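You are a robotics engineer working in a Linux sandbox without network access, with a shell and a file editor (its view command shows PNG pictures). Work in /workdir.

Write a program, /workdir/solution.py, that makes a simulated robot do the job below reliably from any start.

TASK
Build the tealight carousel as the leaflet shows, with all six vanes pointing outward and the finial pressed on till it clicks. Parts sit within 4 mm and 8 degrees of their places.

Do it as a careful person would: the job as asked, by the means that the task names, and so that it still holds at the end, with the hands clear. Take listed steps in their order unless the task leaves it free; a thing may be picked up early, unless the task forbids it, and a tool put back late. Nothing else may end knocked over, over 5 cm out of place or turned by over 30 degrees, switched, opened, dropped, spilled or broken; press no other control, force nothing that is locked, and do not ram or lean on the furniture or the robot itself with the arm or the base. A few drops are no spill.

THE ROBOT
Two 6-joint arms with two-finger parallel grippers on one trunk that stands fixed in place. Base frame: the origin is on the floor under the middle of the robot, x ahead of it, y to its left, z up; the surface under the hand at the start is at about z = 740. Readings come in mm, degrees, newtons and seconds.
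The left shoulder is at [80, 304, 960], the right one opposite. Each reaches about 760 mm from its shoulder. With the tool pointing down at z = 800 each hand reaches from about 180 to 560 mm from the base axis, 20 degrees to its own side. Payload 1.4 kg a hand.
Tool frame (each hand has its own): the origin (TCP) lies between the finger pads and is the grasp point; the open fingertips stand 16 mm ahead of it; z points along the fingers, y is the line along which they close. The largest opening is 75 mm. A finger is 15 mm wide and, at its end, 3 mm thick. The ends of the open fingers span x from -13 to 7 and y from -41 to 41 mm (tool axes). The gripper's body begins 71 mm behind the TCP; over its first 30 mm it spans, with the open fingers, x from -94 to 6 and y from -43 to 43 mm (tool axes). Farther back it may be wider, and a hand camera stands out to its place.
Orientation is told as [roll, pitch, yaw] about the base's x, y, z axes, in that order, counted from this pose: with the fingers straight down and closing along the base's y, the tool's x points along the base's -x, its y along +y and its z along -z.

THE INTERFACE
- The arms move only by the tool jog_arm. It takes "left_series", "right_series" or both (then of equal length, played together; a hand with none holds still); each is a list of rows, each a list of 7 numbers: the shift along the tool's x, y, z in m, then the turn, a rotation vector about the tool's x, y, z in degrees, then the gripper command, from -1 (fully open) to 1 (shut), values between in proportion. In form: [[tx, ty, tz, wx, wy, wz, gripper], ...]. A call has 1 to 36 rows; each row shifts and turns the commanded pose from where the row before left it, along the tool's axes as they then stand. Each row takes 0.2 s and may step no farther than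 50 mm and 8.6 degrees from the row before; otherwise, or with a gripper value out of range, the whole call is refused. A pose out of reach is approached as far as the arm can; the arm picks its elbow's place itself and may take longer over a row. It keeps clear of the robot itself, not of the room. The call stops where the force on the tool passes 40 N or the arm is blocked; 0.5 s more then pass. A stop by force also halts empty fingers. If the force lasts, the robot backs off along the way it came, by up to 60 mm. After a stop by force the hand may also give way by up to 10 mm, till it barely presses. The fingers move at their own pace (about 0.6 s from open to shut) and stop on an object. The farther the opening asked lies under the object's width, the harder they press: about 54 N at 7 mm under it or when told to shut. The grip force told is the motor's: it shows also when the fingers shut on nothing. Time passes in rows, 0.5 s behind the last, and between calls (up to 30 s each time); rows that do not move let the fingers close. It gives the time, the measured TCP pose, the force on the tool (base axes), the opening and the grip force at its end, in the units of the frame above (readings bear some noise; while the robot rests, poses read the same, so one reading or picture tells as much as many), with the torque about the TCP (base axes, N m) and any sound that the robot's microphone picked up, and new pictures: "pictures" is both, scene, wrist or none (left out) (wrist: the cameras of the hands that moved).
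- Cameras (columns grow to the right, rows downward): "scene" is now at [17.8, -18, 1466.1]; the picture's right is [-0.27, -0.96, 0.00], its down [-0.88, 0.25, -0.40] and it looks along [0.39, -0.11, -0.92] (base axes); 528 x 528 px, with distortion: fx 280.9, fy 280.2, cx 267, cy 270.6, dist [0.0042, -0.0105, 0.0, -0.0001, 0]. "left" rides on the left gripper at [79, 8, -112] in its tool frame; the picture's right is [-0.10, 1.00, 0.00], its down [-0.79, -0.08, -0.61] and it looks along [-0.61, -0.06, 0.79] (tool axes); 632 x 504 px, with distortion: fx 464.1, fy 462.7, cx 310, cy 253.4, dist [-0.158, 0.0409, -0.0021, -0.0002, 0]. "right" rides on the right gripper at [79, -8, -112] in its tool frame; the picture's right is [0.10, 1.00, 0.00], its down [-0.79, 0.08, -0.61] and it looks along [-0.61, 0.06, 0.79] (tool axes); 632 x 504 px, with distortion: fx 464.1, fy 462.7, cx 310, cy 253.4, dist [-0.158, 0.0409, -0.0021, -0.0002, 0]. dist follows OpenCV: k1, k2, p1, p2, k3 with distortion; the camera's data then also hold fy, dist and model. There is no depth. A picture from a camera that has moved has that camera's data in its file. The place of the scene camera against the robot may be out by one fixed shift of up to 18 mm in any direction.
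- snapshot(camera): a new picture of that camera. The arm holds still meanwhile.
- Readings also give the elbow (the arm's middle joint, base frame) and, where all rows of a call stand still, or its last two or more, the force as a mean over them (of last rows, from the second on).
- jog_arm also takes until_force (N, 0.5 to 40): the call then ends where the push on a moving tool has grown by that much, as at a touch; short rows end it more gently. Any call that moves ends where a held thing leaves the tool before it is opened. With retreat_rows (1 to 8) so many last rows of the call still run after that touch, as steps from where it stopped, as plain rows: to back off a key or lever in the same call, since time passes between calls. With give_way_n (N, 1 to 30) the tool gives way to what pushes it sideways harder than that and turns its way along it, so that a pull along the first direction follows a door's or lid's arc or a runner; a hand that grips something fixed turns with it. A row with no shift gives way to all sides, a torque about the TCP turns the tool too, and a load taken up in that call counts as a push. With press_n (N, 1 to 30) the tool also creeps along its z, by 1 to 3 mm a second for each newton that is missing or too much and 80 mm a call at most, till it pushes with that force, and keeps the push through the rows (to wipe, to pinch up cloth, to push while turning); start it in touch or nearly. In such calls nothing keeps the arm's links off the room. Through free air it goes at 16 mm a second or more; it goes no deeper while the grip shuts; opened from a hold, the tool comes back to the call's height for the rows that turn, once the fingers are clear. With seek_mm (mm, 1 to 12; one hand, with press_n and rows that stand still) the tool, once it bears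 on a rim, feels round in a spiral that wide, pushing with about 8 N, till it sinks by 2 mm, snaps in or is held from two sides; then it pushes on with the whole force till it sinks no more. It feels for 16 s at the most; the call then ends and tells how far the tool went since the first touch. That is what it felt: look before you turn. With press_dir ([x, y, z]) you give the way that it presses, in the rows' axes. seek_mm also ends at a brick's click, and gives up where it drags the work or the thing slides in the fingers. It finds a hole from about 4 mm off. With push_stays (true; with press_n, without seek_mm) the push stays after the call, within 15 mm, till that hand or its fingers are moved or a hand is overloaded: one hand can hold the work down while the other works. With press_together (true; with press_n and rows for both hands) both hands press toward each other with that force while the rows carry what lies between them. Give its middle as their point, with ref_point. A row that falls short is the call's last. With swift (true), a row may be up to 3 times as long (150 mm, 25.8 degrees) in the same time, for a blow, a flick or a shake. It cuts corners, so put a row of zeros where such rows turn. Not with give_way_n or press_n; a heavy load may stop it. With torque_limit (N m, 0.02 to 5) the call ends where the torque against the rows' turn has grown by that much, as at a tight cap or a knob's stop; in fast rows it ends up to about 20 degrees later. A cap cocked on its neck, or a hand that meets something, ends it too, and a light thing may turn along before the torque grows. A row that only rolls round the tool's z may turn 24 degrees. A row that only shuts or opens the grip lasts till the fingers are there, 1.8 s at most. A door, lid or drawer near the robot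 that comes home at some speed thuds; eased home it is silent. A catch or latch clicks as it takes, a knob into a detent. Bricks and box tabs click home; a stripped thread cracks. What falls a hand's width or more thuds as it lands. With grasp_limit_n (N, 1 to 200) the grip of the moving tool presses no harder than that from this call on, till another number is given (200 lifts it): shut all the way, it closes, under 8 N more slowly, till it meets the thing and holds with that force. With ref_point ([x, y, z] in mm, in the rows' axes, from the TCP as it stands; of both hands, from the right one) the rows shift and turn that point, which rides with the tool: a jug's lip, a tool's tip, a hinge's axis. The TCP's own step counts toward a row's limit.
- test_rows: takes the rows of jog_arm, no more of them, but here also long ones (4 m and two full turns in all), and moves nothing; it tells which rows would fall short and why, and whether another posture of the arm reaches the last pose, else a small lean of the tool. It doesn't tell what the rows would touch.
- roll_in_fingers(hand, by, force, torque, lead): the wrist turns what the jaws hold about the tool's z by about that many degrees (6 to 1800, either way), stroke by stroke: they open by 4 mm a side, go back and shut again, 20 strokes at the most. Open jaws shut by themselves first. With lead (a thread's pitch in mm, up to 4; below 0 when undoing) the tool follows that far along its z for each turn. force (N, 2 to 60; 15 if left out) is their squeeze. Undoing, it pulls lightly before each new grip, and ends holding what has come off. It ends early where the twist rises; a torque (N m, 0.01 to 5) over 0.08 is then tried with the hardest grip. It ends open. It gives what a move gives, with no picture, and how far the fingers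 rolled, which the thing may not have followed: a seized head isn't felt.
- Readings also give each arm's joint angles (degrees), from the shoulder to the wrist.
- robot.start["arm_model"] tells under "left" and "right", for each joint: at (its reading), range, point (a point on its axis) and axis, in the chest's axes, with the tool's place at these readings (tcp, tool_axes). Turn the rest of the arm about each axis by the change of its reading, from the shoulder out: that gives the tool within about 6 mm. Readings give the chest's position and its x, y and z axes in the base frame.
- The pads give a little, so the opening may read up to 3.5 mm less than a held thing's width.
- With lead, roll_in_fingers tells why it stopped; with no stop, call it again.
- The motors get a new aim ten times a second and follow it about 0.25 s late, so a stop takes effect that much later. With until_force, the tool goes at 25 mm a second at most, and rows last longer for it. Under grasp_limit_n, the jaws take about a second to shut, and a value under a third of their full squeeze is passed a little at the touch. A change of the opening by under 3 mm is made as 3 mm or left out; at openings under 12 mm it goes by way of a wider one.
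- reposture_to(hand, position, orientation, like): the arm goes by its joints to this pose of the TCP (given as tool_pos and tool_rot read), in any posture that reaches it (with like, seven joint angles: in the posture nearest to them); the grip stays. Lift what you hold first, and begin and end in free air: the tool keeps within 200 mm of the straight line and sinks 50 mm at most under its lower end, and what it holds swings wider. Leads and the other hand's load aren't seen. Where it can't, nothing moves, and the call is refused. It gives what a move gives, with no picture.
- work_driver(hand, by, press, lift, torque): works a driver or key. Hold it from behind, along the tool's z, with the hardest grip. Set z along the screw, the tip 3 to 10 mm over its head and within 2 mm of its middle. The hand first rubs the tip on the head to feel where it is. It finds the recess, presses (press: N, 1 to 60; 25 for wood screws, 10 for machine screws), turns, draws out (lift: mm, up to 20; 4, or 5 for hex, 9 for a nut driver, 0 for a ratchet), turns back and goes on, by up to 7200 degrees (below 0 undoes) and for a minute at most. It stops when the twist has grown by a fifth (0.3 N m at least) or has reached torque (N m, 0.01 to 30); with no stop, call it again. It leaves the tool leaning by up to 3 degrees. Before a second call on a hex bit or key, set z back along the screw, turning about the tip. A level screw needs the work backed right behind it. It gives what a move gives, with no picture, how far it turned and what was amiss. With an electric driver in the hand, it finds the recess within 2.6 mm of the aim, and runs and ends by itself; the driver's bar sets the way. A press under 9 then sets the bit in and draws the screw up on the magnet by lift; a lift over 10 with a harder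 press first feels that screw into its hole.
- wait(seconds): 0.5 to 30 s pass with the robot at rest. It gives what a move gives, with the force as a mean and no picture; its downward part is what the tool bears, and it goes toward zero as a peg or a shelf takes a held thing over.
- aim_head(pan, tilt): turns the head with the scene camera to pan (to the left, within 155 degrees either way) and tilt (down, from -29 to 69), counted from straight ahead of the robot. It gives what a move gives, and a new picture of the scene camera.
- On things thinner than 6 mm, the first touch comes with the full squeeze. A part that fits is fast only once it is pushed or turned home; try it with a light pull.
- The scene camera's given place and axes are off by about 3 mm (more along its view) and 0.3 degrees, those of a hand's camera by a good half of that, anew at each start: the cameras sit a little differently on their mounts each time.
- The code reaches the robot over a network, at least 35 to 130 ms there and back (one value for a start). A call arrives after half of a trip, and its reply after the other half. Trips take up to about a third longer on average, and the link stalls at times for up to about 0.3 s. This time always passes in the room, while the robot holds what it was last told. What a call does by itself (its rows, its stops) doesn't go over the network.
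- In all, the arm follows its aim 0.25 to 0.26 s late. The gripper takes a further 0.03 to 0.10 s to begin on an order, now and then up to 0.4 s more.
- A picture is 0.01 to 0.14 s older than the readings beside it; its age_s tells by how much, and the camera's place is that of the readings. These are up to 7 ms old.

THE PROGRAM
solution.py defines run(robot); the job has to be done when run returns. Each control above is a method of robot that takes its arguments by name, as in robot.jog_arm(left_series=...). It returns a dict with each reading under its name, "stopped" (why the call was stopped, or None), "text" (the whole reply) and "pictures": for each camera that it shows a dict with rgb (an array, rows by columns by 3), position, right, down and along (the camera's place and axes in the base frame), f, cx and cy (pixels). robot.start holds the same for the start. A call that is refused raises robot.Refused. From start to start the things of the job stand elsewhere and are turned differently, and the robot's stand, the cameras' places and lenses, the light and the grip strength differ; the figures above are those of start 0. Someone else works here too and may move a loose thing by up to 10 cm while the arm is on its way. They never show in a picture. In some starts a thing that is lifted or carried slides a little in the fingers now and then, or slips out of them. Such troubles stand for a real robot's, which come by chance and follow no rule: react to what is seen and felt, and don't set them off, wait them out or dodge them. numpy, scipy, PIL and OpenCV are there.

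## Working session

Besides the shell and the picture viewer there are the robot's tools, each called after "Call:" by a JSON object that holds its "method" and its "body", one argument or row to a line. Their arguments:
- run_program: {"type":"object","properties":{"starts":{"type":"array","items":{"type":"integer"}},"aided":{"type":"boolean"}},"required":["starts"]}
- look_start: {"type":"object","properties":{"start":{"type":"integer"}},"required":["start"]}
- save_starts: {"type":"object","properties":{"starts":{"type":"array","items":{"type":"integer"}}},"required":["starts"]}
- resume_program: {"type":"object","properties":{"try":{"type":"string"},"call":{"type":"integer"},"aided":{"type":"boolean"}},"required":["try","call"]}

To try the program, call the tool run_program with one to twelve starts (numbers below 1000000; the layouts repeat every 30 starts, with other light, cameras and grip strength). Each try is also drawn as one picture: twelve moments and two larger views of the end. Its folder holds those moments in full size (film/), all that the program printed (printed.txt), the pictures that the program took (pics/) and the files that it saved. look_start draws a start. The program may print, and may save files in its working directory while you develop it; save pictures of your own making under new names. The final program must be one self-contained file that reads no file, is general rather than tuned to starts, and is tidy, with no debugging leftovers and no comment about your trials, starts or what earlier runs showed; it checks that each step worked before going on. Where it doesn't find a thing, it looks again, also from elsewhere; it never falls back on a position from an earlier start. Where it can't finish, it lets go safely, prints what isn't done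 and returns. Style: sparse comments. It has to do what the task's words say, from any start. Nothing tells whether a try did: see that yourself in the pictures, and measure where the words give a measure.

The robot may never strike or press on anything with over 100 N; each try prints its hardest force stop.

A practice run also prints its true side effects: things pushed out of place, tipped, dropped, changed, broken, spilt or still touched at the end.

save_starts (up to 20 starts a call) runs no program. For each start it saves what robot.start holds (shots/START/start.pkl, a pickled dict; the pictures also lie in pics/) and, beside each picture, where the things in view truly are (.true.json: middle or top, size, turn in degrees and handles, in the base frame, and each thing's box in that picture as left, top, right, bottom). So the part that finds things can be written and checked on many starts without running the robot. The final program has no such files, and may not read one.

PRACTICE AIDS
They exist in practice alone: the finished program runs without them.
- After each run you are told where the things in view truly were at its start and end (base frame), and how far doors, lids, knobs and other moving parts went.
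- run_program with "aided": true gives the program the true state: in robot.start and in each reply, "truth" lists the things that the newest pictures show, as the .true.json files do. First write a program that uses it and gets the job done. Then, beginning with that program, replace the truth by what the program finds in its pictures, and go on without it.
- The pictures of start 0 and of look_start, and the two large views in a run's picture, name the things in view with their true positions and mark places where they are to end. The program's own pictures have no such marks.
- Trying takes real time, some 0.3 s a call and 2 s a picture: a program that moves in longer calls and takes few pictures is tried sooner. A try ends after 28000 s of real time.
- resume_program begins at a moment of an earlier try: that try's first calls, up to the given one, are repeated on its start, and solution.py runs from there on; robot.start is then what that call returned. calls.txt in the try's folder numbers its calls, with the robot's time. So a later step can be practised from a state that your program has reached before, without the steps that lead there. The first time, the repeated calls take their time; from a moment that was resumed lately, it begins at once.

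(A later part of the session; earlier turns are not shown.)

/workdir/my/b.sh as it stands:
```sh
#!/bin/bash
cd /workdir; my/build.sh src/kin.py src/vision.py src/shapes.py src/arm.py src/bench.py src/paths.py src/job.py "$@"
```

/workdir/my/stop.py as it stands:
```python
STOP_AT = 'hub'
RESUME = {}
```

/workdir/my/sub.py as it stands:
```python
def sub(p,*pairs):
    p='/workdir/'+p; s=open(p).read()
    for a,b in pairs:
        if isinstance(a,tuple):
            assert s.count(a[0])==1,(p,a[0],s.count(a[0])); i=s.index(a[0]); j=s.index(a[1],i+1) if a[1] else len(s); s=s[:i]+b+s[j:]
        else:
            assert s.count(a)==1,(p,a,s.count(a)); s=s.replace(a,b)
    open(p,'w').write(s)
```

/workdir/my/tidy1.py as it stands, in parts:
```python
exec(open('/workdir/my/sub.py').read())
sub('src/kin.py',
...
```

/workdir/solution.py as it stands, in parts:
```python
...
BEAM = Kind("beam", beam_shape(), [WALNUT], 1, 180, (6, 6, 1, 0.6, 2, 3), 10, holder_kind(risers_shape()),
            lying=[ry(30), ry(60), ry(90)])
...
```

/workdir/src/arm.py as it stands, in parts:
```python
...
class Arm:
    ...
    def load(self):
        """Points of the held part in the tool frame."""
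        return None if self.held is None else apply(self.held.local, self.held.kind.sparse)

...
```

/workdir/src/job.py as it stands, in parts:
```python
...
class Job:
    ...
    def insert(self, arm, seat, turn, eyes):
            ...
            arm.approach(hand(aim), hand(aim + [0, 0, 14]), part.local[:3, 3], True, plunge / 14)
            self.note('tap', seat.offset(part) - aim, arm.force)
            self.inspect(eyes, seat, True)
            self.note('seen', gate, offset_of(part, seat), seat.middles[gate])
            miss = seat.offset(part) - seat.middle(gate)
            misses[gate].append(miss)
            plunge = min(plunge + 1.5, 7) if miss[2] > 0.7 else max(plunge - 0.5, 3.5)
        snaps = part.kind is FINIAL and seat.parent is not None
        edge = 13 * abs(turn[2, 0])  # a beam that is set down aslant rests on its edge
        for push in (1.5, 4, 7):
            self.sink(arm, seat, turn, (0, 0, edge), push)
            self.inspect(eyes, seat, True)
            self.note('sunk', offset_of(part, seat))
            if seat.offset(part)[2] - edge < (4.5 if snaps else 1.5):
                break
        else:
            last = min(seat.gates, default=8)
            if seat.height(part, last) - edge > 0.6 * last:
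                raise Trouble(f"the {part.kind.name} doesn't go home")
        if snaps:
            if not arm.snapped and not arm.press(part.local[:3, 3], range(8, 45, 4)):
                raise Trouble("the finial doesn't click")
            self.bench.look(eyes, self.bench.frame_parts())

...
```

```bash
cd /workdir && cat my/sheet.py; python3 my/sheet.py 056_start13 125 165 right 1; sed -n 100,116p runs/056_start13/out.txt | cut -c1-200; echo ----; sed -n 125,175p runs/056_start22/out.txt | cut -c1-160
```

```text
import sys,glob,cv2,numpy as np
run,a,b,side,step=sys.argv[1],int(sys.argv[2]),int(sys.argv[3]),sys.argv[4],int(sys.argv[5])
fs=[f for f in sorted(glob.glob(f'/workdir/runs/{run}/pics/*{side}.png')) if a<=int(f.split('/')[-1][:3])<=b][::step][:20]
ims=[]
for f in fs:
    im=cv2.resize(cv2.imread(f)[::-1,::-1],None,fx=0.5,fy=0.5,interpolation=cv2.INTER_AREA).copy(); cv2.putText(im,f.split('/')[-1][:5],(4,16),0,0.55,(0,255,255),2); ims.append(im)
h,w=ims[0].shape[:2]; cols=5
S=np.zeros((h*((len(ims)+cols-1)//cols),w*cols,3),np.uint8)
for k,i in enumerate(ims): S[k//cols*h:k//cols*h+h,k%cols*w:k%cols*w+w]=i
cv2.imwrite('/workdir/my/a.png',S)
      reach [-0.89 -0.42 -3.75]
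      reach [0.22 0.89 0.83]
 TROUBLE the beam can't be reached [114 t=389]
  look 118 r 1180/1286 d=1.0mm,0.3° vane13:0.52/27 0.6s
      found beam [ 615. -310.] 158 [  0.94 267.     0.82   0.86   0.94]
 GRASP beam right 10.0 -110.75 [118 t=397]
  look 121 r 622/708 d=2.9mm,0.7° vane6:0.35/40 0.6s
  look 123 r 448/475 d=1.5mm,0.1° 0.3s
      reach [ 4.2   1.06 -0.1 ]
      reach [-2.29  0.02 -1.53]
      reach [-2.3  -0.08 -1.72]
      reach [-0.9   0.93 -1.74]
  look 128 r 345/388 d=0.7mm,0.3° 0.4s
    opening 25.7 [ 1.87 -0.13  2.2 ] 
  look 131 r 217/276 d=0.8mm,0.2° held 0.74/160 [-0.1  0.5 -0.5  0.  -0.6  0.4] vane7:0.54/93 0.4s
  look 133 r 198/245 d=3.9mm,0.9° held 0.86/157 [-0.1  0.6 -0.5  3.   0.4 -0.2] 1.0s
    hover off [ 6.91 -1.99 23.88] tilt [25.08 -0.12] yaw -1.4 1 
----
      reach [-1.02  0.93 -0.17]
  look 159 r 357/388 d=0.2mm,0.2° 0.3s
    opening 27.3 [ 0.94 -1.03 -0.53] 
  look 162 r 296/306 d=0.4mm,0.1° held 0.94/159 [-0.   0.1 -0.1  0.2 -0.1  0.2] 0.3s
  look 166 r 160/223 d=2.6mm,0.8° l 1068/1178 d=13.6mm,1.5° held 0.92/346 [ 0.1 -0.  -0.1 -0.2 -0.  -0.1] 1.0s
    hover off [ 1.57 -1.19 22.91] tilt [14.56 -0.99] yaw -0.7 2 
    sink [ 0.72 -1.   13.35] [0.4 0.9 0.8] 
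    sink [-1.6  -0.88 10.18] [-3.8  1.4  1.7] 
    sink [-3.04 -0.36 10.25] [-4.5  3.3  1.5] 
  look 171 r 128/180 d=0.3mm,0.1° l 1041/1147 d=0.1mm,0.0° held 0.93/338 [-0. -0.  0. -0.  0. -0.] 2.3s
    sunk off [-3.01 -0.33 10.38] tilt [16.65 -0.06] yaw 0.2 
    sink [-4.68  0.52 10.07] [-0.7  1.4  1.7] 
  look 174 r 114/163 d=0.2mm,0.0° l 1045/1159 d=0.1mm,0.0° held 0.93/343 [-0. -0.  0.  0. -0. -0.] 0.4s
    sunk off [-4.88  0.69 10.25] tilt [17.03 -0.25] yaw 0.1 
    sink [-5.21  0.58 10.38] [ 1.4 -0.9  1.1] 
  look 177 r 114/162 d=0.1mm,0.0° l 1036/1151 d=0.0mm,0.0° held 0.93/338 [-0.  0.  0. -0.  0. -0.] 0.4s
    sunk off [-5.09  0.81 10.3 ] tilt [17.16 -0.3 ] yaw 0.1 
FAILED beam the beam doesn't go home
  look 186 r 177/221 d=0.6mm,0.4° l 1045/1133 d=1.4mm,0.2° held 0.94/331 [-0.   0.  -0.   0.2  0.1 -0. ] 0.8s
    hover off [ 1.57 -1.68 27.97] tilt [15.26  0.49] yaw 0.4 2 
    sink [-0.21 -0.42 20.83] [ 0.7 -0.3  0.2] 
    sink [-2.04  0.15 13.03] [-2.   1.3  0.3] 
    sink [-3.84  2.61 10.25] [-3.2  0.8  1.6] 
    sink [-3.85  2.7  10.27] [0.8 0.2 1.4] 
  look 192 r 123/166 d=1.0mm,0.2° l 965/1064 d=0.1mm,0.1° held 0.92/339 [-0.  0.  0.  0. -0.  0.] 0.5s
    sunk off [-4.59  1.72  9.93] tilt [16.95 -0.43] yaw 0.1 
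    sink [-4.9   1.01  9.73] [1.3 0.2 3.2] 
  look 195 r 103/156 d=0.3mm,0.1° l 977/1073 d=0.1mm,0.1° held 0.92/336 [ 0.1 -0.   0.  -0.  -0.1  0. ] 2.2s
    sunk off [-4.08  0.73 10.17] tilt [16.97 -0.3 ] yaw 0.2 
    sink [-6.27  1.64  9.83] [-6.2  3.3  1.6] 
  look 198 r 116/162 d=0.3mm,0.1° l 978/1071 d=0.1mm,0.0° held 0.92/343 [-0.   0.  -0.   0.1  0.  -0. ] 0.4s
    sunk off [-6.46  2.01 10.14] tilt [17.38 -0.31] yaw 0.2 
```

View /workdir/my/a.png

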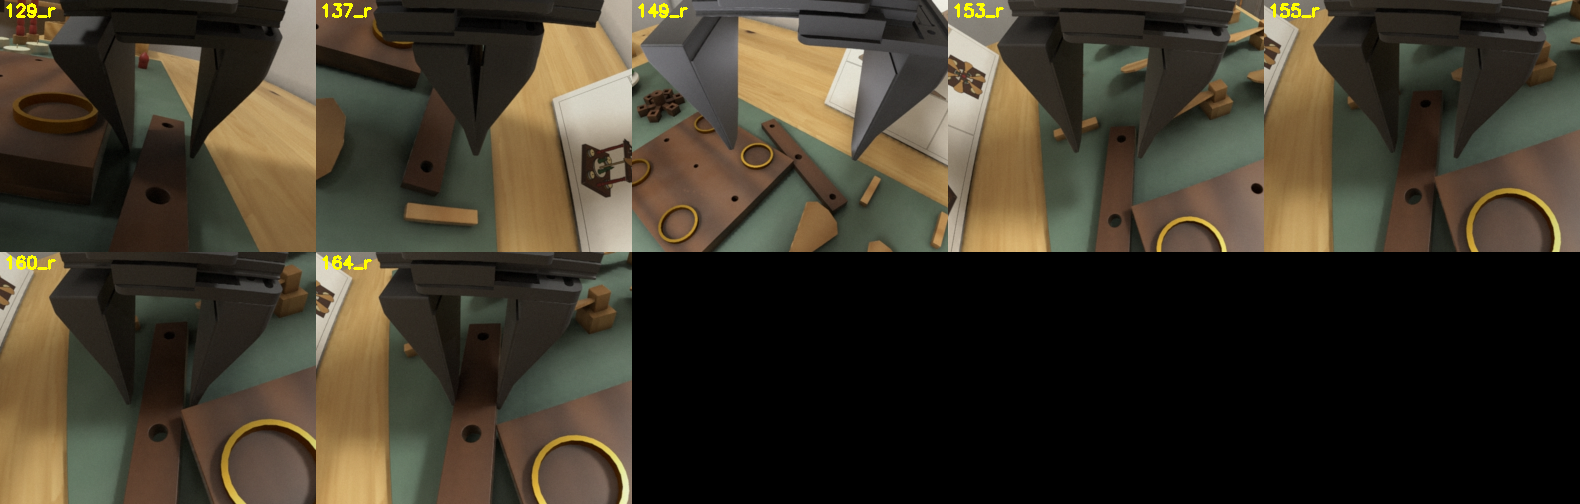

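```bash
cd /workdir && grep -n -i -E "riser|BEAM" src/shapes.py src/bench.py src/paths.py | cut -c1-200; sed -n 175,215p runs/056_start22/out.txt | cut -c1-160; grep -l "hover off" runs/05[56]*/out.txt | while read f; do echo $f; grep -E "sunk off" $f | cut -c1-90 | awk 'NR<=12'; done
```

```text
src/shapes.py:5:BEAM_HEIGHT = POST_LENGTH - TENON
src/shapes.py:56:def beam_shape():
src/shapes.py:142:def risers_shape():
src/shapes.py:183:BEAM = Kind("beam", beam_shape(), [WALNUT], 1, 180, (6, 6, 1, 0.6, 2, 3), 10, holder_kind(risers_shape()),
src/shapes.py:191:KINDS = [BASE, TURNTABLE, HUB, BEAM, POST, TEALIGHT, VANE, FINIAL]
src/shapes.py:192:FRAME = (TURNTABLE, POST, BEAM, HUB)
src/bench.py:183:        for beam in (part for part in self.all(BEAM) if part.seated):
src/bench.py:185:                hole = inv(beam.pose) @ rod.pose @ shift(z=BEAM_HEIGHT)
src/bench.py:187:                fit.tie(rod, beam, hole, (0.5, 0.5, 1, 90, 90, 90), shift(z=BEAM_HEIGHT))
src/bench.py:211:        capped = self.all(POST) if any(beam.seated for beam in self.all(BEAM)) else []
runs/055_start13/out.txt
    sunk off [-3.16  5.96  3.94] tilt [ 6.38 -0.7 ] yaw 179.4 
    sunk off [-7.15  4.52  1.9 ] tilt [ 9.63 -0.08] yaw 179.8 
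    sunk off [-6.77  3.12  2.  ] tilt [9.51 0.11] yaw -179.9 
runs/055_start22/out.txt
    sunk off [-2.74  1.17 17.65] tilt [16.24  0.06] yaw -179.9 
    sunk off [0.14 0.93 3.57] tilt [15.81 -0.25] yaw 179.8 
    sunk off [-0.42  1.03  3.56] tilt [15.81 -0.31] yaw 179.8 
    sunk off [-4.64 -0.13 10.65] tilt [ 1.09 -0.11] yaw -179.6 
    sunk off [-3.11 -0.2   6.62] tilt [ 0.77 -0.02] yaw -179.9 
    sunk off [-2.34 -0.42  0.19] tilt [ 0.54 -0.09] yaw 179.9 
runs/055_start324/out.txt
    sunk off [-0.73  0.39  2.4 ] tilt [0.28 0.14] yaw 159.9 
    sunk off [-0.68  0.41  0.59] tilt [0.22 0.05] yaw 160.0 
    sunk off [-1.4   0.71  0.25] tilt [0.26 0.34] yaw 150.0 
    sunk off [-0.52 -0.88  0.42] tilt [ 0.35 -0.17] yaw -179.9 
    sunk off [-0.97 -0.4   0.44] tilt [0.5  0.27] yaw 160.1 
    sunk off [-0.17  0.33  0.78] tilt [ 0.22 -0.18] yaw -59.9 
    sunk off [ 0.38 -0.15  1.18] tilt [-0.11  0.11] yaw 119.9 
    sunk off [-0.03  0.08  0.26] tilt [ 0.01 -0.06] yaw 140.0 
    sunk off [-1.26 -0.78  0.69] tilt [0.14 0.03] yaw 0.2 
runs/056_start0/out.txt
    sunk off [-2.3   1.29  5.07] tilt [16.45 -0.17] yaw -0.2 
    sunk off [-2.66 -0.26  5.81] tilt [ 0.6  -0.57] yaw 0.7 
    sunk off [-3.16  0.19  4.67] tilt [ 0.53 -0.47] yaw 0.6 
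    sunk off [-3.24  0.73  2.22] tilt [ 0.65 -0.57] yaw 0.3 
runs/056_start13/out.txt
    sunk off [-1.14  2.02 10.46] tilt [23.77  0.65] yaw 0.7 
    sunk off [-4.64  1.78 10.69] tilt [24.33  0.36] yaw 0.8 
    sunk off [-6.75  2.07 10.71] tilt [24.69  0.41] yaw 0.1 
    sunk off [-4.11  2.1  13.84] tilt [24.09 -0.15] yaw 0.9 
    sunk off [-3.4   1.31 12.23] tilt [26.8   2.68] yaw 2.9 
    sunk off [-5.15  0.64 12.6 ] tilt [23.95 -0.66] yaw 0.2 
    sunk off [-3.63  0.29 26.01] tilt [24.01 -0.65] yaw 0.7 
    sunk off [-3.56 -1.34 23.52] tilt [24.12 -0.32] yaw 0.3 
    sunk off [-5.58  0.25 23.41] tilt [24.46 -0.54] yaw 0.3 
    sunk off [-3.48 -1.42 35.75] tilt [24.07 -0.03] yaw 0.4 
    sunk off [-2.43 -1.73 24.11] tilt [24.25 -0.04] yaw 0.4 
    sunk off [-6.9   0.4  20.45] tilt [24.77 -0.32] yaw 0.4 
runs/056_start20/out.txt
    sunk off [-0.02 -1.17  4.19] tilt [-15.92   0.08] yaw 179.4 
runs/056_start22/out.txt
    sunk off [0.   1.43 6.79] tilt [30.54  0.04] yaw -179.7 
    sunk off [-3.01 -0.33 10.38] tilt [16.65 -0.06] yaw 0.2 
    sunk off [-4.88  0.69 10.25] tilt [17.03 -0.25] yaw 0.1 
    sunk off [-5.09  0.81 10.3 ] tilt [17.16 -0.3 ] yaw 0.1 
    sunk off [-4.59  1.72  9.93] tilt [16.95 -0.43] yaw 0.1 
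    sunk off [-4.08  0.73 10.17] tilt [16.97 -0.3 ] yaw 0.2 
    sunk off [-6.46  2.01 10.14] tilt [17.38 -0.31] yaw 0.2 
runs/056_start24/out.txt
    sunk off [2.13 1.2  0.29] tilt [0.63 0.06] yaw -0.7 
runs/056_start9/out.txt
    sunk off [-0.45 -0.16  3.15] tilt [8.02 0.2 ] yaw 179.8 
    sunk off [-3.8  -4.46  0.72] tilt [0.5  0.68] yaw 0.4 
```

```bash
cd /workdir && python3 my/sheet.py 056_start13 165 250 right 2; sed -n 131,162p runs/056_start13/calls.txt | cut -c1-260; ls runs/056_start13; sed -n 140,150p src/shapes.py; cat src/arm.py
```

```text
131 446.2 s snapshot
132 450.7 s jog_arm
133 450.9 s snapshot
134 457.8 s jog_arm
135 459.8 s jog_arm
136 461.3 s jog_arm
137 461.4 s snapshot
138 464.3 s jog_arm
139 464.4 s snapshot
140 467.2 s jog_arm
141 467.3 s snapshot
142 470.5 s jog_arm
143 472.2 s jog_arm
144 472.4 s snapshot
145 475.3 s jog_arm
146 475.3 s snapshot
147 478.5 s jog_arm
148 480.5 s jog_arm
149 480.5 s snapshot
150 484.5 s jog_arm
151 484.5 s snapshot
152 487.9 s jog_arm
153 489.6 s jog_arm
154 489.8 s snapshot
155 492.4 s jog_arm
156 492.4 s snapshot
157 494.8 s jog_arm
158 497.0 s jog_arm
159 497.1 s snapshot
160 499.7 s jog_arm
161 499.7 s snapshot
162 502.9 s jog_arm
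calls.txt
film
film.png
look_10.pkl
look_101.pkl
look_108.pkl
look_118.pkl
look_12.pkl
look_121.pkl
look_123.pkl
look_128.pkl
look_131.pkl
look_133.pkl
look_137.pkl
look_139.pkl
look_141.pkl
look_144.pkl
look_146.pkl
look_149.pkl
look_15.pkl
look_151.pkl
look_154.pkl
look_156.pkl
look_159.pkl
look_161.pkl
look_164.pkl
look_167.pkl
look_17.pkl
look_173.pkl
look_176.pkl
look_179.pkl
look_182.pkl
look_185.pkl
look_190.pkl
look_193.pkl
look_195.pkl
look_197.pkl
look_2.pkl
look_200.pkl
look_203.pkl
look_206.pkl
look_208.pkl
look_21.pkl
look_216.pkl
look_219.pkl
look_222.pkl
look_225.pkl
look_229.pkl
look_231.pkl
look_235.pkl
look_238.pkl
look_24.pkl
look_242.pkl
look_245.pkl
look_248.pkl
look_253.pkl
look_255.pkl
look_31.pkl
look_34.pkl
look_4.pkl
look_46.pkl
look_49.pkl
look_51.pkl
look_54.pkl
look_57.pkl
look_6.pkl
look_64.pkl
look_67.pkl
look_76.pkl
look_79.pkl
look_8.pkl
look_81.pkl
look_86.pkl
look_91.pkl
look_96.pkl
out.txt
pics
printed.txt
solution.py
state_101.pkl
state_114.pkl
state_141.pkl
state_151.pkl
state_161.pkl
state_176.pkl
state_190.pkl
state_200.pkl
state_216.pkl
state_229.pkl
state_242.pkl
state_43.pkl
state_72.pkl


def risers_shape():
    s = Shape(1.0)
    for y in (-50, 50):
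        s.box((-25, 25), (y - 5, y + 5), (-10, 0), BEECH)
    return s


def holder_kind(shape):
    return Kind("holder", shape, [BEECH], 0, 0)
# How far the command has to lead each joint, rising and falling, before the joint follows.
LEAD_UP = np.array([0.42, 1.15, 0.62, 0.9, 0.7, 0.85])
LEAD_DOWN = np.array([0.42, 1.6, 1.1, 0.9, 0.7, 0.85])
# Millimetres that a degree of each joint is worth at the hand.
LEVER = np.array([7.0, 7.0, 6.0, 4.5, 4.0, 3.0])
STIFFNESS = np.array([80, 80, 80, 10, 10, 10])  # N m per radian
WIDE_OPEN = 75.0


class Trouble(Exception):
    pass


def lead(way):
    return (LEAD_UP - LEAD_DOWN) / 2 + way * (LEAD_UP + LEAD_DOWN) / 2


class Arm:
    """One arm: its readings, the command that it trails, and how far off its camera has found the readings."""

    def __init__(self, robot, side):
        self.robot, self.side = robot, side
        self.chain = Chain(robot.start, side)
        self.aim = self.chain.ik(self.chain.home)
        self.grip = -1.0
        self.held = self.partner = None
        self.snapped, self.way, self.berth = False, np.ones(6), 19.0
        self.offsets, self.error, self.seen_at = np.zeros(6), np.eye(4), None
        self.take(robot.start)
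        self.calibrate(Picture(robot.start["pictures"][side]))

    def take(self, reply):
        self.read = read_pose(reply, self.side)
        self.q = self.chain.ik(self.read)
        self.opening = float(reply[self.side + "_opening"])
        self.force = np.array(reply[self.side + "_wrist_force"], float)  # dev

    def calibrate(self, picture):
        """Places the camera on the hand by the outline of the fingers."""
        self.mount = inv(self.read) @ picture.read
        fit = Fit()
        fit.add("hand", np.eye(4), hand_shape(self.opening, self.side))
        fit.shapes["hand"].balls = np.zeros((0, 4))
        fit.add("camera", self.mount, spread=(1.6, 1.6, 1.6, 0.17, 0.17, 0.17))
        fit.view(picture, "camera", np.eye(4))
        if fit.search().solve().match("hand")[0] > 0.65:
            self.mount = fit.poses["camera"]

    @property
    def pose(self):
        return self.hand(self.q)

    def hand(self, q):
        """Where the hand truly is at these joint readings."""
        return self.chain.fk(q + self.offsets) @ self.error

    def settle(self, T):
        """Takes the hand's true pose, and lays its offset from the readings on the joints as far as is plausible."""
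        weights = np.repeat([0.33, 80], 3)
        moved = inv(self.read) @ self.chain.fk(self.q + np.eye(6))
        J = np.array([twist(step) * weights for step in moved]).T
        miss = twist(inv(self.read) @ T) * weights
        self.offsets = np.linalg.solve(J.T @ J + np.diag([0.25] * 3 + [0.11] * 3), J.T @ miss)
        self.error = inv(self.chain.fk(self.q + self.offsets)) @ T

    @property
    def eye(self):
        return apply(self.pose, self.mount[:3, 3])

    def doubt(self):
        moved = 100 if self.seen_at is None else np.abs(self.q - self.seen_at).max()
        return [min(0.6 + 0.15 * moved, 5)] * 3 + [min(0.2 + 0.05 * moved, 3 if self.seen_at is None else 1.3)] * 3

    def joints_for(self, T):
        return self.chain.ik(T @ inv(self.error)) - self.offsets

    def camera_gap(self, q):
        """How much nearer to its trunk the robot would let the camera come, for each posture."""
        return trunk_gap((self.chain.frames(q)[0] @ self.mount)[:, :3, 3]) - 50

    def load(self):
        """Points of the held part in the tool frame."""
        return None if self.held is None else apply(self.held.local, self.held.kind.sparse)

    def balls(self, q, opening=None, load=None):
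        """Centres and radii of balls that fill arm, hand and load, for each posture; five make up the upper arm."""
        T, joints = self.chain.frames(q + self.offsets)
        T = T @ self.error
        own = hand_balls(self.opening if opening is None else opening)
        if load is not None:
            own = np.vstack([own, np.c_[load, np.ones(len(load))]])
        links = [np.linspace(joints[:, k], joints[:, k + 1], 5, endpoint=False, axis=1) for k in (0, 1)]
        centres = own[:, :3] @ T[:, :3, :3].transpose(0, 2, 1) + T[:, None, :3, 3]
        return np.concatenate([*links, joints[:, 2:], centres], 1), np.r_[np.full(12, 46.0), own[:, 3]]

    def send(self, aims, **options):
        """Commands a series of postures, one to a row."""
        rows = []
        for aim in np.clip(aims, self.chain.low + 0.5, self.chain.high - 0.5):
            step = twist(inv(self.chain.fk(self.aim)) @ self.chain.fk(aim))
            count = int(max(np.linalg.norm(step[:3]) / 44, np.linalg.norm(step[3:]) / 0.135)) + 1
            stations = self.chain.fk(np.linspace(self.aim, aim, count + 1))
            steps = [twist(inv(a) @ b) for a, b in zip(stations, stations[1:])]
            rows += [[*map(float, s[:3] / 1000), *map(float, np.degrees(s[3:])), self.grip] for s in steps]
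            self.aim = np.array(aim)
        for first in range(0, len(rows), 36):
            reply = self.robot.jog_arm(**{self.side + "_series": rows[first:first + 36]}, **options)
            for arm in (self, self.partner):
                arm.take(reply)
            self.snapped |= "heard" in reply["text"] and ("snap" in reply["text"] or "click" in reply["text"])
            if reply["stopped"] or "out of reach" in reply["text"]:
                self.aim = self.q + lead(0)
                self.berth += 10 * ("the other arm" in reply["text"])
                raise Trouble(f"the {self.side} arm was stopped: {reply['stopped'] or 'out of reach'}")
            if self.held and not self.holds(self.held):
                raise Trouble(f"the {self.held.kind.name} has left the fingers")

    def holds(self, part):
        return self.opening > GRIPS[part.kind].width - 5.5

    def leading(self, path, pace):
        """Aims along a path of postures at so many mm a row, each joint led by its friction."""
        aims = []
        for a, b in zip(path, path[1:]):
            length = np.linalg.norm((b - a) * LEVER)
            way = np.clip((b - a) / 0.3, -1, 1)
            if not aims:
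                aims.append(a + lead(0.7 * way))
            count = int(length / pace + (1 if length < 2 * pace else 2))
            share = np.arange(1, count + 1) / count
            share = share if count < 4 else share - 0.12 * np.sin(2 * np.pi * share)
            aims += [a + s * (b - a) + lead(way) for s in share]
        return aims

    def rest_at(self, aims, goal):
        """Plays the aims, then takes the lead off so that the joints don't creep on."""
        self.send(aims + [aims[-1], goal + lead(0)])

    def follow(self, path, pace=30.0, free=True):
        path = np.vstack([self.q, path])
        self.rest_at(self.leading(path, pace), path[-1])
        if free:
            self.resync(0.7 * (np.abs(path[-1] - path[-2]) > 1.5))

    def resync(self, trust):
        """Corrects the tracked command by where the joints have come to rest in free air."""
        ahead = self.aim - self.q
        ahead += trust * (lead(0) - ahead)
        self.aim = self.q + np.clip(ahead, -LEAD_DOWN - 0.15, LEAD_UP + 0.15)

    def line(self, T, pace=12.0, free=True):
        """Moves the hand straight to a pose."""
        start = self.pose
        step = np.r_[T[:3, 3] - start[:3, 3], rotvec(start[:3, :3].T @ T[:3, :3])]
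        count = int(np.linalg.norm(step[:3]) / 25) + 1
        shares = np.arange(1, count + 1) / count
        poses = [pose(start[:3, :3] @ rot(s * step[3:]), start[:3, 3] + s * step[:3]) for s in shares]
        self.follow(self.joints_for(np.array(poses)), pace, free)

    def approach(self, T, back, point=(0, 0, 0), again=False, beyond=0.0):
        """Backs off and ramps slowly to a pose, or a share beyond; as all joints slide, they trail repeatably."""
        goal, top = self.joints_for(np.array([T, back]))
        if self.chain.margin(goal) < -2:
            raise Trouble(f"the {self.side} arm can't reach so far")
        ways = self.way[None] if again else 1 - 2 * (np.arange(64)[:, None] >> np.arange(6) & 1)
        ways = np.where((goal - top) * ways > (-0.8 if again else -0.4), ways, -ways)
        starts = goal - ways * np.maximum((goal - top) * ways, 1.0)
        strays = (self.hand(starts) @ np.r_[point, 1])[:, :3] - apply(back, point)
        best = np.argmin(np.linalg.norm(strays, axis=1) - strays[:, 2])
        start, self.way = starts[best], ways[best]
        top = np.where((goal - top) * self.way < 0.4, goal, top)
        goal = goal + beyond * (goal - top)
        aims = self.leading([self.q, top], 10) + [start + lead(-self.way)] * 2
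        aims += [q + lead(self.way) for q in (*np.linspace(start, top, 3), *np.linspace(top, goal, 9)[1:])]
        self.rest_at(aims, goal)

    def reach(self, T, back, tolerance, point=(0, 0, 0), tries=4):
        """Approaches afresh until a point of the hand is near enough to its place; tells if the way is free."""
        for attempt in range(tries):
            self.approach(T, back, point, attempt > 0)
            miss = apply(T, point) - apply(self.pose, point)
            self.note('reach', miss)
            if attempt and miss[2] < -4.5:
                return False
            self.resync(0.6 if attempt else 0.9)
            if np.linalg.norm(miss) < tolerance:
                break
        return True

    def press(self, point, forces):
        """Pushes straight down with a point of the hand, harder and harder until something snaps home."""
        start = self.q.copy()
        for force in forces:
            heights = (self.chain.fk(self.q + np.r_[np.zeros((1, 6)), 0.01 * np.eye(6)]) @ np.r_[point, 1])[:, 2]
            levers = (heights[1:] - heights[0]) / math.radians(0.01) / 1000
            aim = start + lead(0) - np.degrees(force * levers / STIFFNESS)
            self.send([*np.linspace(self.aim, aim, 4)[1:], aim, aim])
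            self.note('press', force, self.force, self.q - start)
            if self.snapped:
                break
        self.send(np.linspace(self.aim, start + lead(0), 5)[1:])
        return self.snapped

    def note(self, *args):
        pass

    def fingers(self, opening, **options):
        self.grip = float(np.clip(1 - 2 * opening / WIDE_OPEN, -1, 1))
        self.send([self.aim] * 2, **options)

    def picture(self):
        reply = self.robot.snapshot(camera=self.side)
        return Picture(reply["pictures"][self.side])
```

View /workdir/my/a.png

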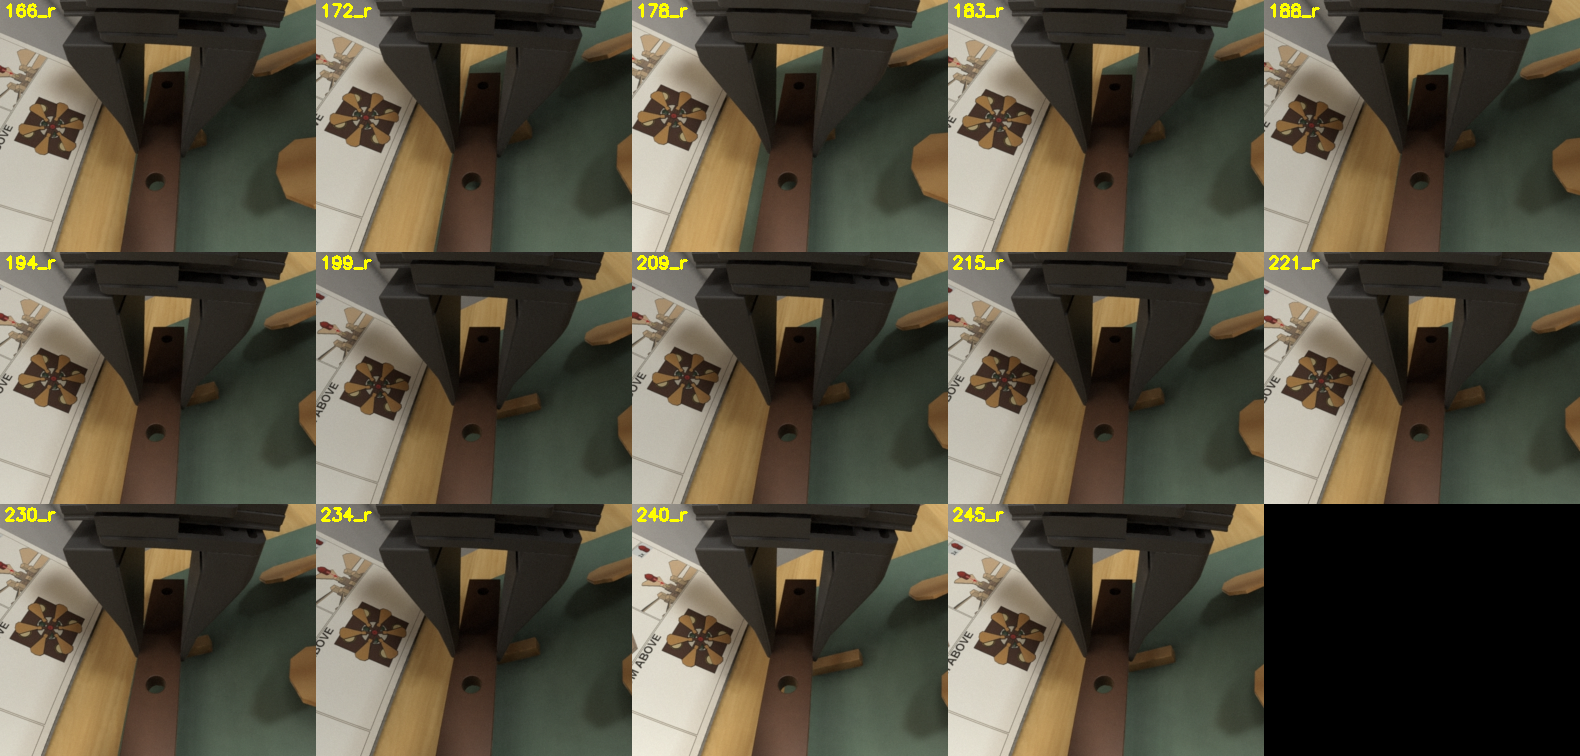

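```bash
cd /workdir && cat my/dev.py | head -40; sed -n 1,200p my/harness.py | grep -n -E "state_|pickle|def resumed" 
```

```text
import sys,pickle,json,glob,os,time
W='/workdir/'
for f in ['kin','vision','shapes','arm','bench','paths','job']:
    if os.path.exists(W+f'src/{f}.py'): exec(open(W+f'src/{f}.py').read())
np.set_printoptions(precision=2,suppress=True,linewidth=200)
def loadpic(path):
    d=json.load(open(path[:-4]+'.json')); d['rgb']=cv2.imread(path)[:,:,::-1].copy(); return Picture(d)
def overlay(fit,view,scale=2,crop=None,flip=False,gain=1.0,names=None):
    pic=view[0]
    im=np.clip(pic.rgb[:,:,::-1].astype(float)*gain,0,255).astype(np.uint8)
    if crop is None: crop=(0,0,pic.width,pic.height)
    x0,y0,x1,y1=[int(c) for c in crop]; x0=max(x0,0); y0=max(y0,0)
    im=cv2.resize(im[y0:y1,x0:x1],None,fx=scale,fy=scale,interpolation=cv2.INTER_CUBIC)
    for n in (fit.shapes if names is None else names):
        p=fit.samples(view,n)
        if not len(p): continue
        uv,nr,_=fit.imaged(view,n,p); off,w=pic.find_edges(uv,nr,p[:,6:],1.5)
        for (u,v),o,ww in zip(uv,off,w):
            col=(0,255,0) if abs(o)<0.8 and ww>0.25 else (255,0,255)
            cv2.circle(im,(int(((u-x0+0.5)*scale-0.5)*16),int(((v-y0+0.5)*scale-0.5)*16)),12 if scale>1.5 else 6,col,-1,cv2.LINE_AA,4)
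    return im[::-1,::-1].copy() if flip else im
def tile(ims,cols):
    h=max(i.shape[0] for i in ims); w=max(i.shape[1] for i in ims)
    S=np.zeros((h*((len(ims)+cols-1)//cols),w*cols,3),np.uint8)
    for k,i in enumerate(ims): S[k//cols*h:k//cols*h+i.shape[0],k%cols*w:k%cols*w+i.shape[1]]=i
    return S
def crop(path,box,scale,gain=1,flip=True):
    im=cv2.imread(path)[box[1]:box[3],box[0]:box[2]]
    im=np.clip(255*(im/255.)**(1/gain),0,255).astype(np.uint8)
    im=cv2.resize(im,None,fx=scale,fy=scale,interpolation=cv2.INTER_CUBIC)
    return im[::-1,::-1].copy() if flip else im
def fit_dims(make,dims,fits,name_pred,keys=None,rounds=4,reach=2.5,verbose=True):
    """joint fit of shape dimensions; fits: list of Fit; bodies whose name passes name_pred use make(dims)"""
    dims=dict(dims); keys=keys or list(dims)
    for rnd in range(rounds):
        base=make(dims); vars_=[make({**dims,k:dims[k]+0.02}) for k in keys]
        HH=np.eye(len(keys))*0.05; gg=np.zeros(len(keys))
        for f in fits:
            for n in f.shapes:
                if name_pred(n): f.shapes[n]=base
1:import pickle, os, time, sys
35:def state_of(job):
57:    pickle.dump(state_of(job), open(f'state_{job.robot.n}.pkl', 'wb'))
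58:def resumed(robot, run, n):
59:    return job_from(pickle.load(open(f'/workdir/runs/{run}/state_{n}.pkl', 'rb')), Counted(robot, n))
65:    st = state_of(job); st['unsure'] = [self.parts.index(p) for p in unsure]
69:    if STATE.get('keep', True): pickle.dump(st, open(f'look_{n}.pkl', 'wb'))
109:    job = STATE['job'] = job_from(pickle.load(open(f'/workdir/runs/{run}/look_{n}.pkl', 'rb')), Counted(robot, n))
```

```bash
cd /workdir && sed -n 33,56p my/harness.py | cut -c1-260; python3 - <<'E'
exec(open('/workdir/my/dev.py').read())
for n in (133,137,139,141,144,146,149,151,154,156,159,161,164,167,173,176):
    st=pickle.load(open(f'/workdir/runs/056_start13/look_{n}.pkl','rb'))
    a=st['arms'][1]
    print(n,a['q'],a['aim']-a['q'])
E
```

```text
STATE = {}
ALL = KINDS + [TURNTABLE.holder, POST.holder, VANE.holder, BEAM.holder]
def state_of(job):
    b = job.bench; names = {k: i for i, k in enumerate(ALL)}
    ref = lambda p: None if p is None else p.side if isinstance(p, Arm) else b.parts.index(p)
    arms = [{**{k: v for k, v in vars(a).items() if k not in ('robot', 'chain', 'held', 'reply', 'partner')}, 'chain': vars(a.chain), 'held': ref(a.held)} for a in job.arms]
    parts = [{**{k: v for k, v in vars(p).items() if k not in ('shape',)}, 'kind': names[p.kind], 'holder': p.holder is not None, 'parent': ref(p.parent)} for p in b.parts]
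    fixtures = []
    return dict(arms=arms, parts=parts, fixtures=fixtures, bench={k: [names[x] for x in v] if k == 'dropped' else v for k, v in vars(b).items() if k not in ('arms', 'parts', 'fixtures')}, n=getattr(job.robot, 'n', 0), spots=job.spots)
def job_from(st, robot=None):
    job = Job.__new__(Job); job.robot = robot; job.arms = []; job.spots = st.get('spots', []); job.doubted = None; job.unseen = []; job.shunned = []; job.attempt = job.offers = 0; job.random = np.random.default_rng(0)
    for d in st['arms']:
        a = Arm.__new__(Arm); a.way = np.ones(6); a.berth = 19.0; a.offsets = np.zeros(6); vars(a).update(d); a.chain = Chain.__new__(Chain); vars(a.chain).update(d['chain']); a.robot = robot; job.arms.append(a)
    job.arms[0].partner, job.arms[1].partner = job.arms[::-1]
    b = job.bench = Bench(job.arms); vars(b).update(st['bench']); b.dropped = {ALL[k] for k in st['bench'].get('dropped', ())}; b.axes = st['bench'].get('frame', b.axes) if 'axes' not in st['bench'] else b.axes
    job.spots = [s if np.ndim(s) == 2 else shift(*s, b.height) for s in job.spots]
    b.parts = [Part.__new__(Part) for _ in st['parts']]
    deref = lambda r: None if r is None else job.arms[r == 'right'] if isinstance(r, str) else b.parts[r]
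    for p, d in zip(b.parts, st['parts']):
        vars(p).update({'fallen': False, 'home': d['rest'][:3, 3], **d}); p.kind = ALL[d['kind']]; p.shape = p.kind.shape; p.holder = p.kind.holder.shape if d['holder'] else None; p.parent = deref(d['parent'])
    for a in job.arms: a.held = deref(a.held)
    b.parts += [Part(KINDS[i].holder, shift(*T[:3, 3]) @ spin(heading(T))) for T, i in st['fixtures']]
    return job
def checkpoint(job, tag=''):
133 [-27.34  59.88  64.05  24.32  75.97  70.01] [ 0.04 -0.32 -0.04 -0.34 -0.22  0.05]
137 [-26.99  65.33  55.69  28.46  76.51  68.41] [ 0.02  0.29 -0.17  0.08  0.12  0.17]
139 [-26.7   65.27  56.02  27.37  76.93  68.73] [ 0.1  -0.06  1.09 -0.52  0.63  0.41]
141 [-26.7   65.38  56.11  26.76  76.84  69.27] [ 0.21 -0.12  1.59 -0.66  1.04  0.11]
144 [-26.61  64.28  56.36  30.22  77.47  69.11] [ 0.12 -0.71 -0.2   0.14  0.43 -0.  ]
146 [-26.42  64.41  56.68  27.28  77.94  68.55] [0.03 0.55 0.12 0.01 0.07 0.29]
149 [-26.4   64.45  57.65  25.74  77.94  69.3 ] [0.05 0.17 0.59 0.14 0.35 0.12]
151 [-25.24  64.4   55.96  28.8   82.21  71.69] [ 0.08  1.04 -0.04 -0.1   0.4   0.04]
154 [-25.37  62.59  56.11  31.91  81.61  71.72] [-0.14 -0.26 -0.62 -0.12  0.12 -0.04]
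156 [-25.54  62.74  55.97  30.37  81.61  70.63] [-0.14  0.88 -0.16 -0.11 -0.16  0.61]
159 [-25.58  62.78  56.64  29.69  81.26  71.02] [-0.2   0.97 -0.02 -0.44 -0.02  0.13]
161 [-25.67  62.84  56.81  28.93  81.21  70.92] [-0.19  1.23 -0.23  0.06 -0.04  0.03]
164 [-25.63  61.69  55.55  31.78  81.2   70.99] [-0.27  0.4  -0.04 -0.09 -0.13 -0.05]
167 [-25.69  61.77  55.99  31.32  80.62  70.09] [-0.2   0.56 -0.01 -0.1   0.17  0.18]
173 [-25.73  62.35  57.66  28.85  80.61  70.03] [-0.15  1.11 -0.57  0.05  0.23  0.15]
176 [-25.77  63.4   56.75  28.06  80.6   70.09] [-0.13  0.85  0.35  0.    0.31  0.05]
```

```bash
cd /workdir && python3 - <<'E'
exec(open('/workdir/my/sub.py').read())
sub('src/job.py',("""        edge = 13 * abs(turn[2, 0])  # a beam that is set down aslant rests on its edge
""","""        edge = 13 * abs(turn[2, 0])  # a beam that is set down aslant rests on its edge
"""),("""            last = min(seat.gates, default=8)
""","""            last = min(seat.gates, default=15 if part.kind is BEAM else 8)  # the fingertips may land on a riser
"""))
E
grep -n "fingertips may land" src/job.py; my/b.sh my/harness.py my/stop.py my/drops2.py; wc -l solution.py
```

```text
582:            last = min(seat.gates, default=15 if part.kind is BEAM else 8)  # the fingertips may land on a riser
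2553 solution.py
```

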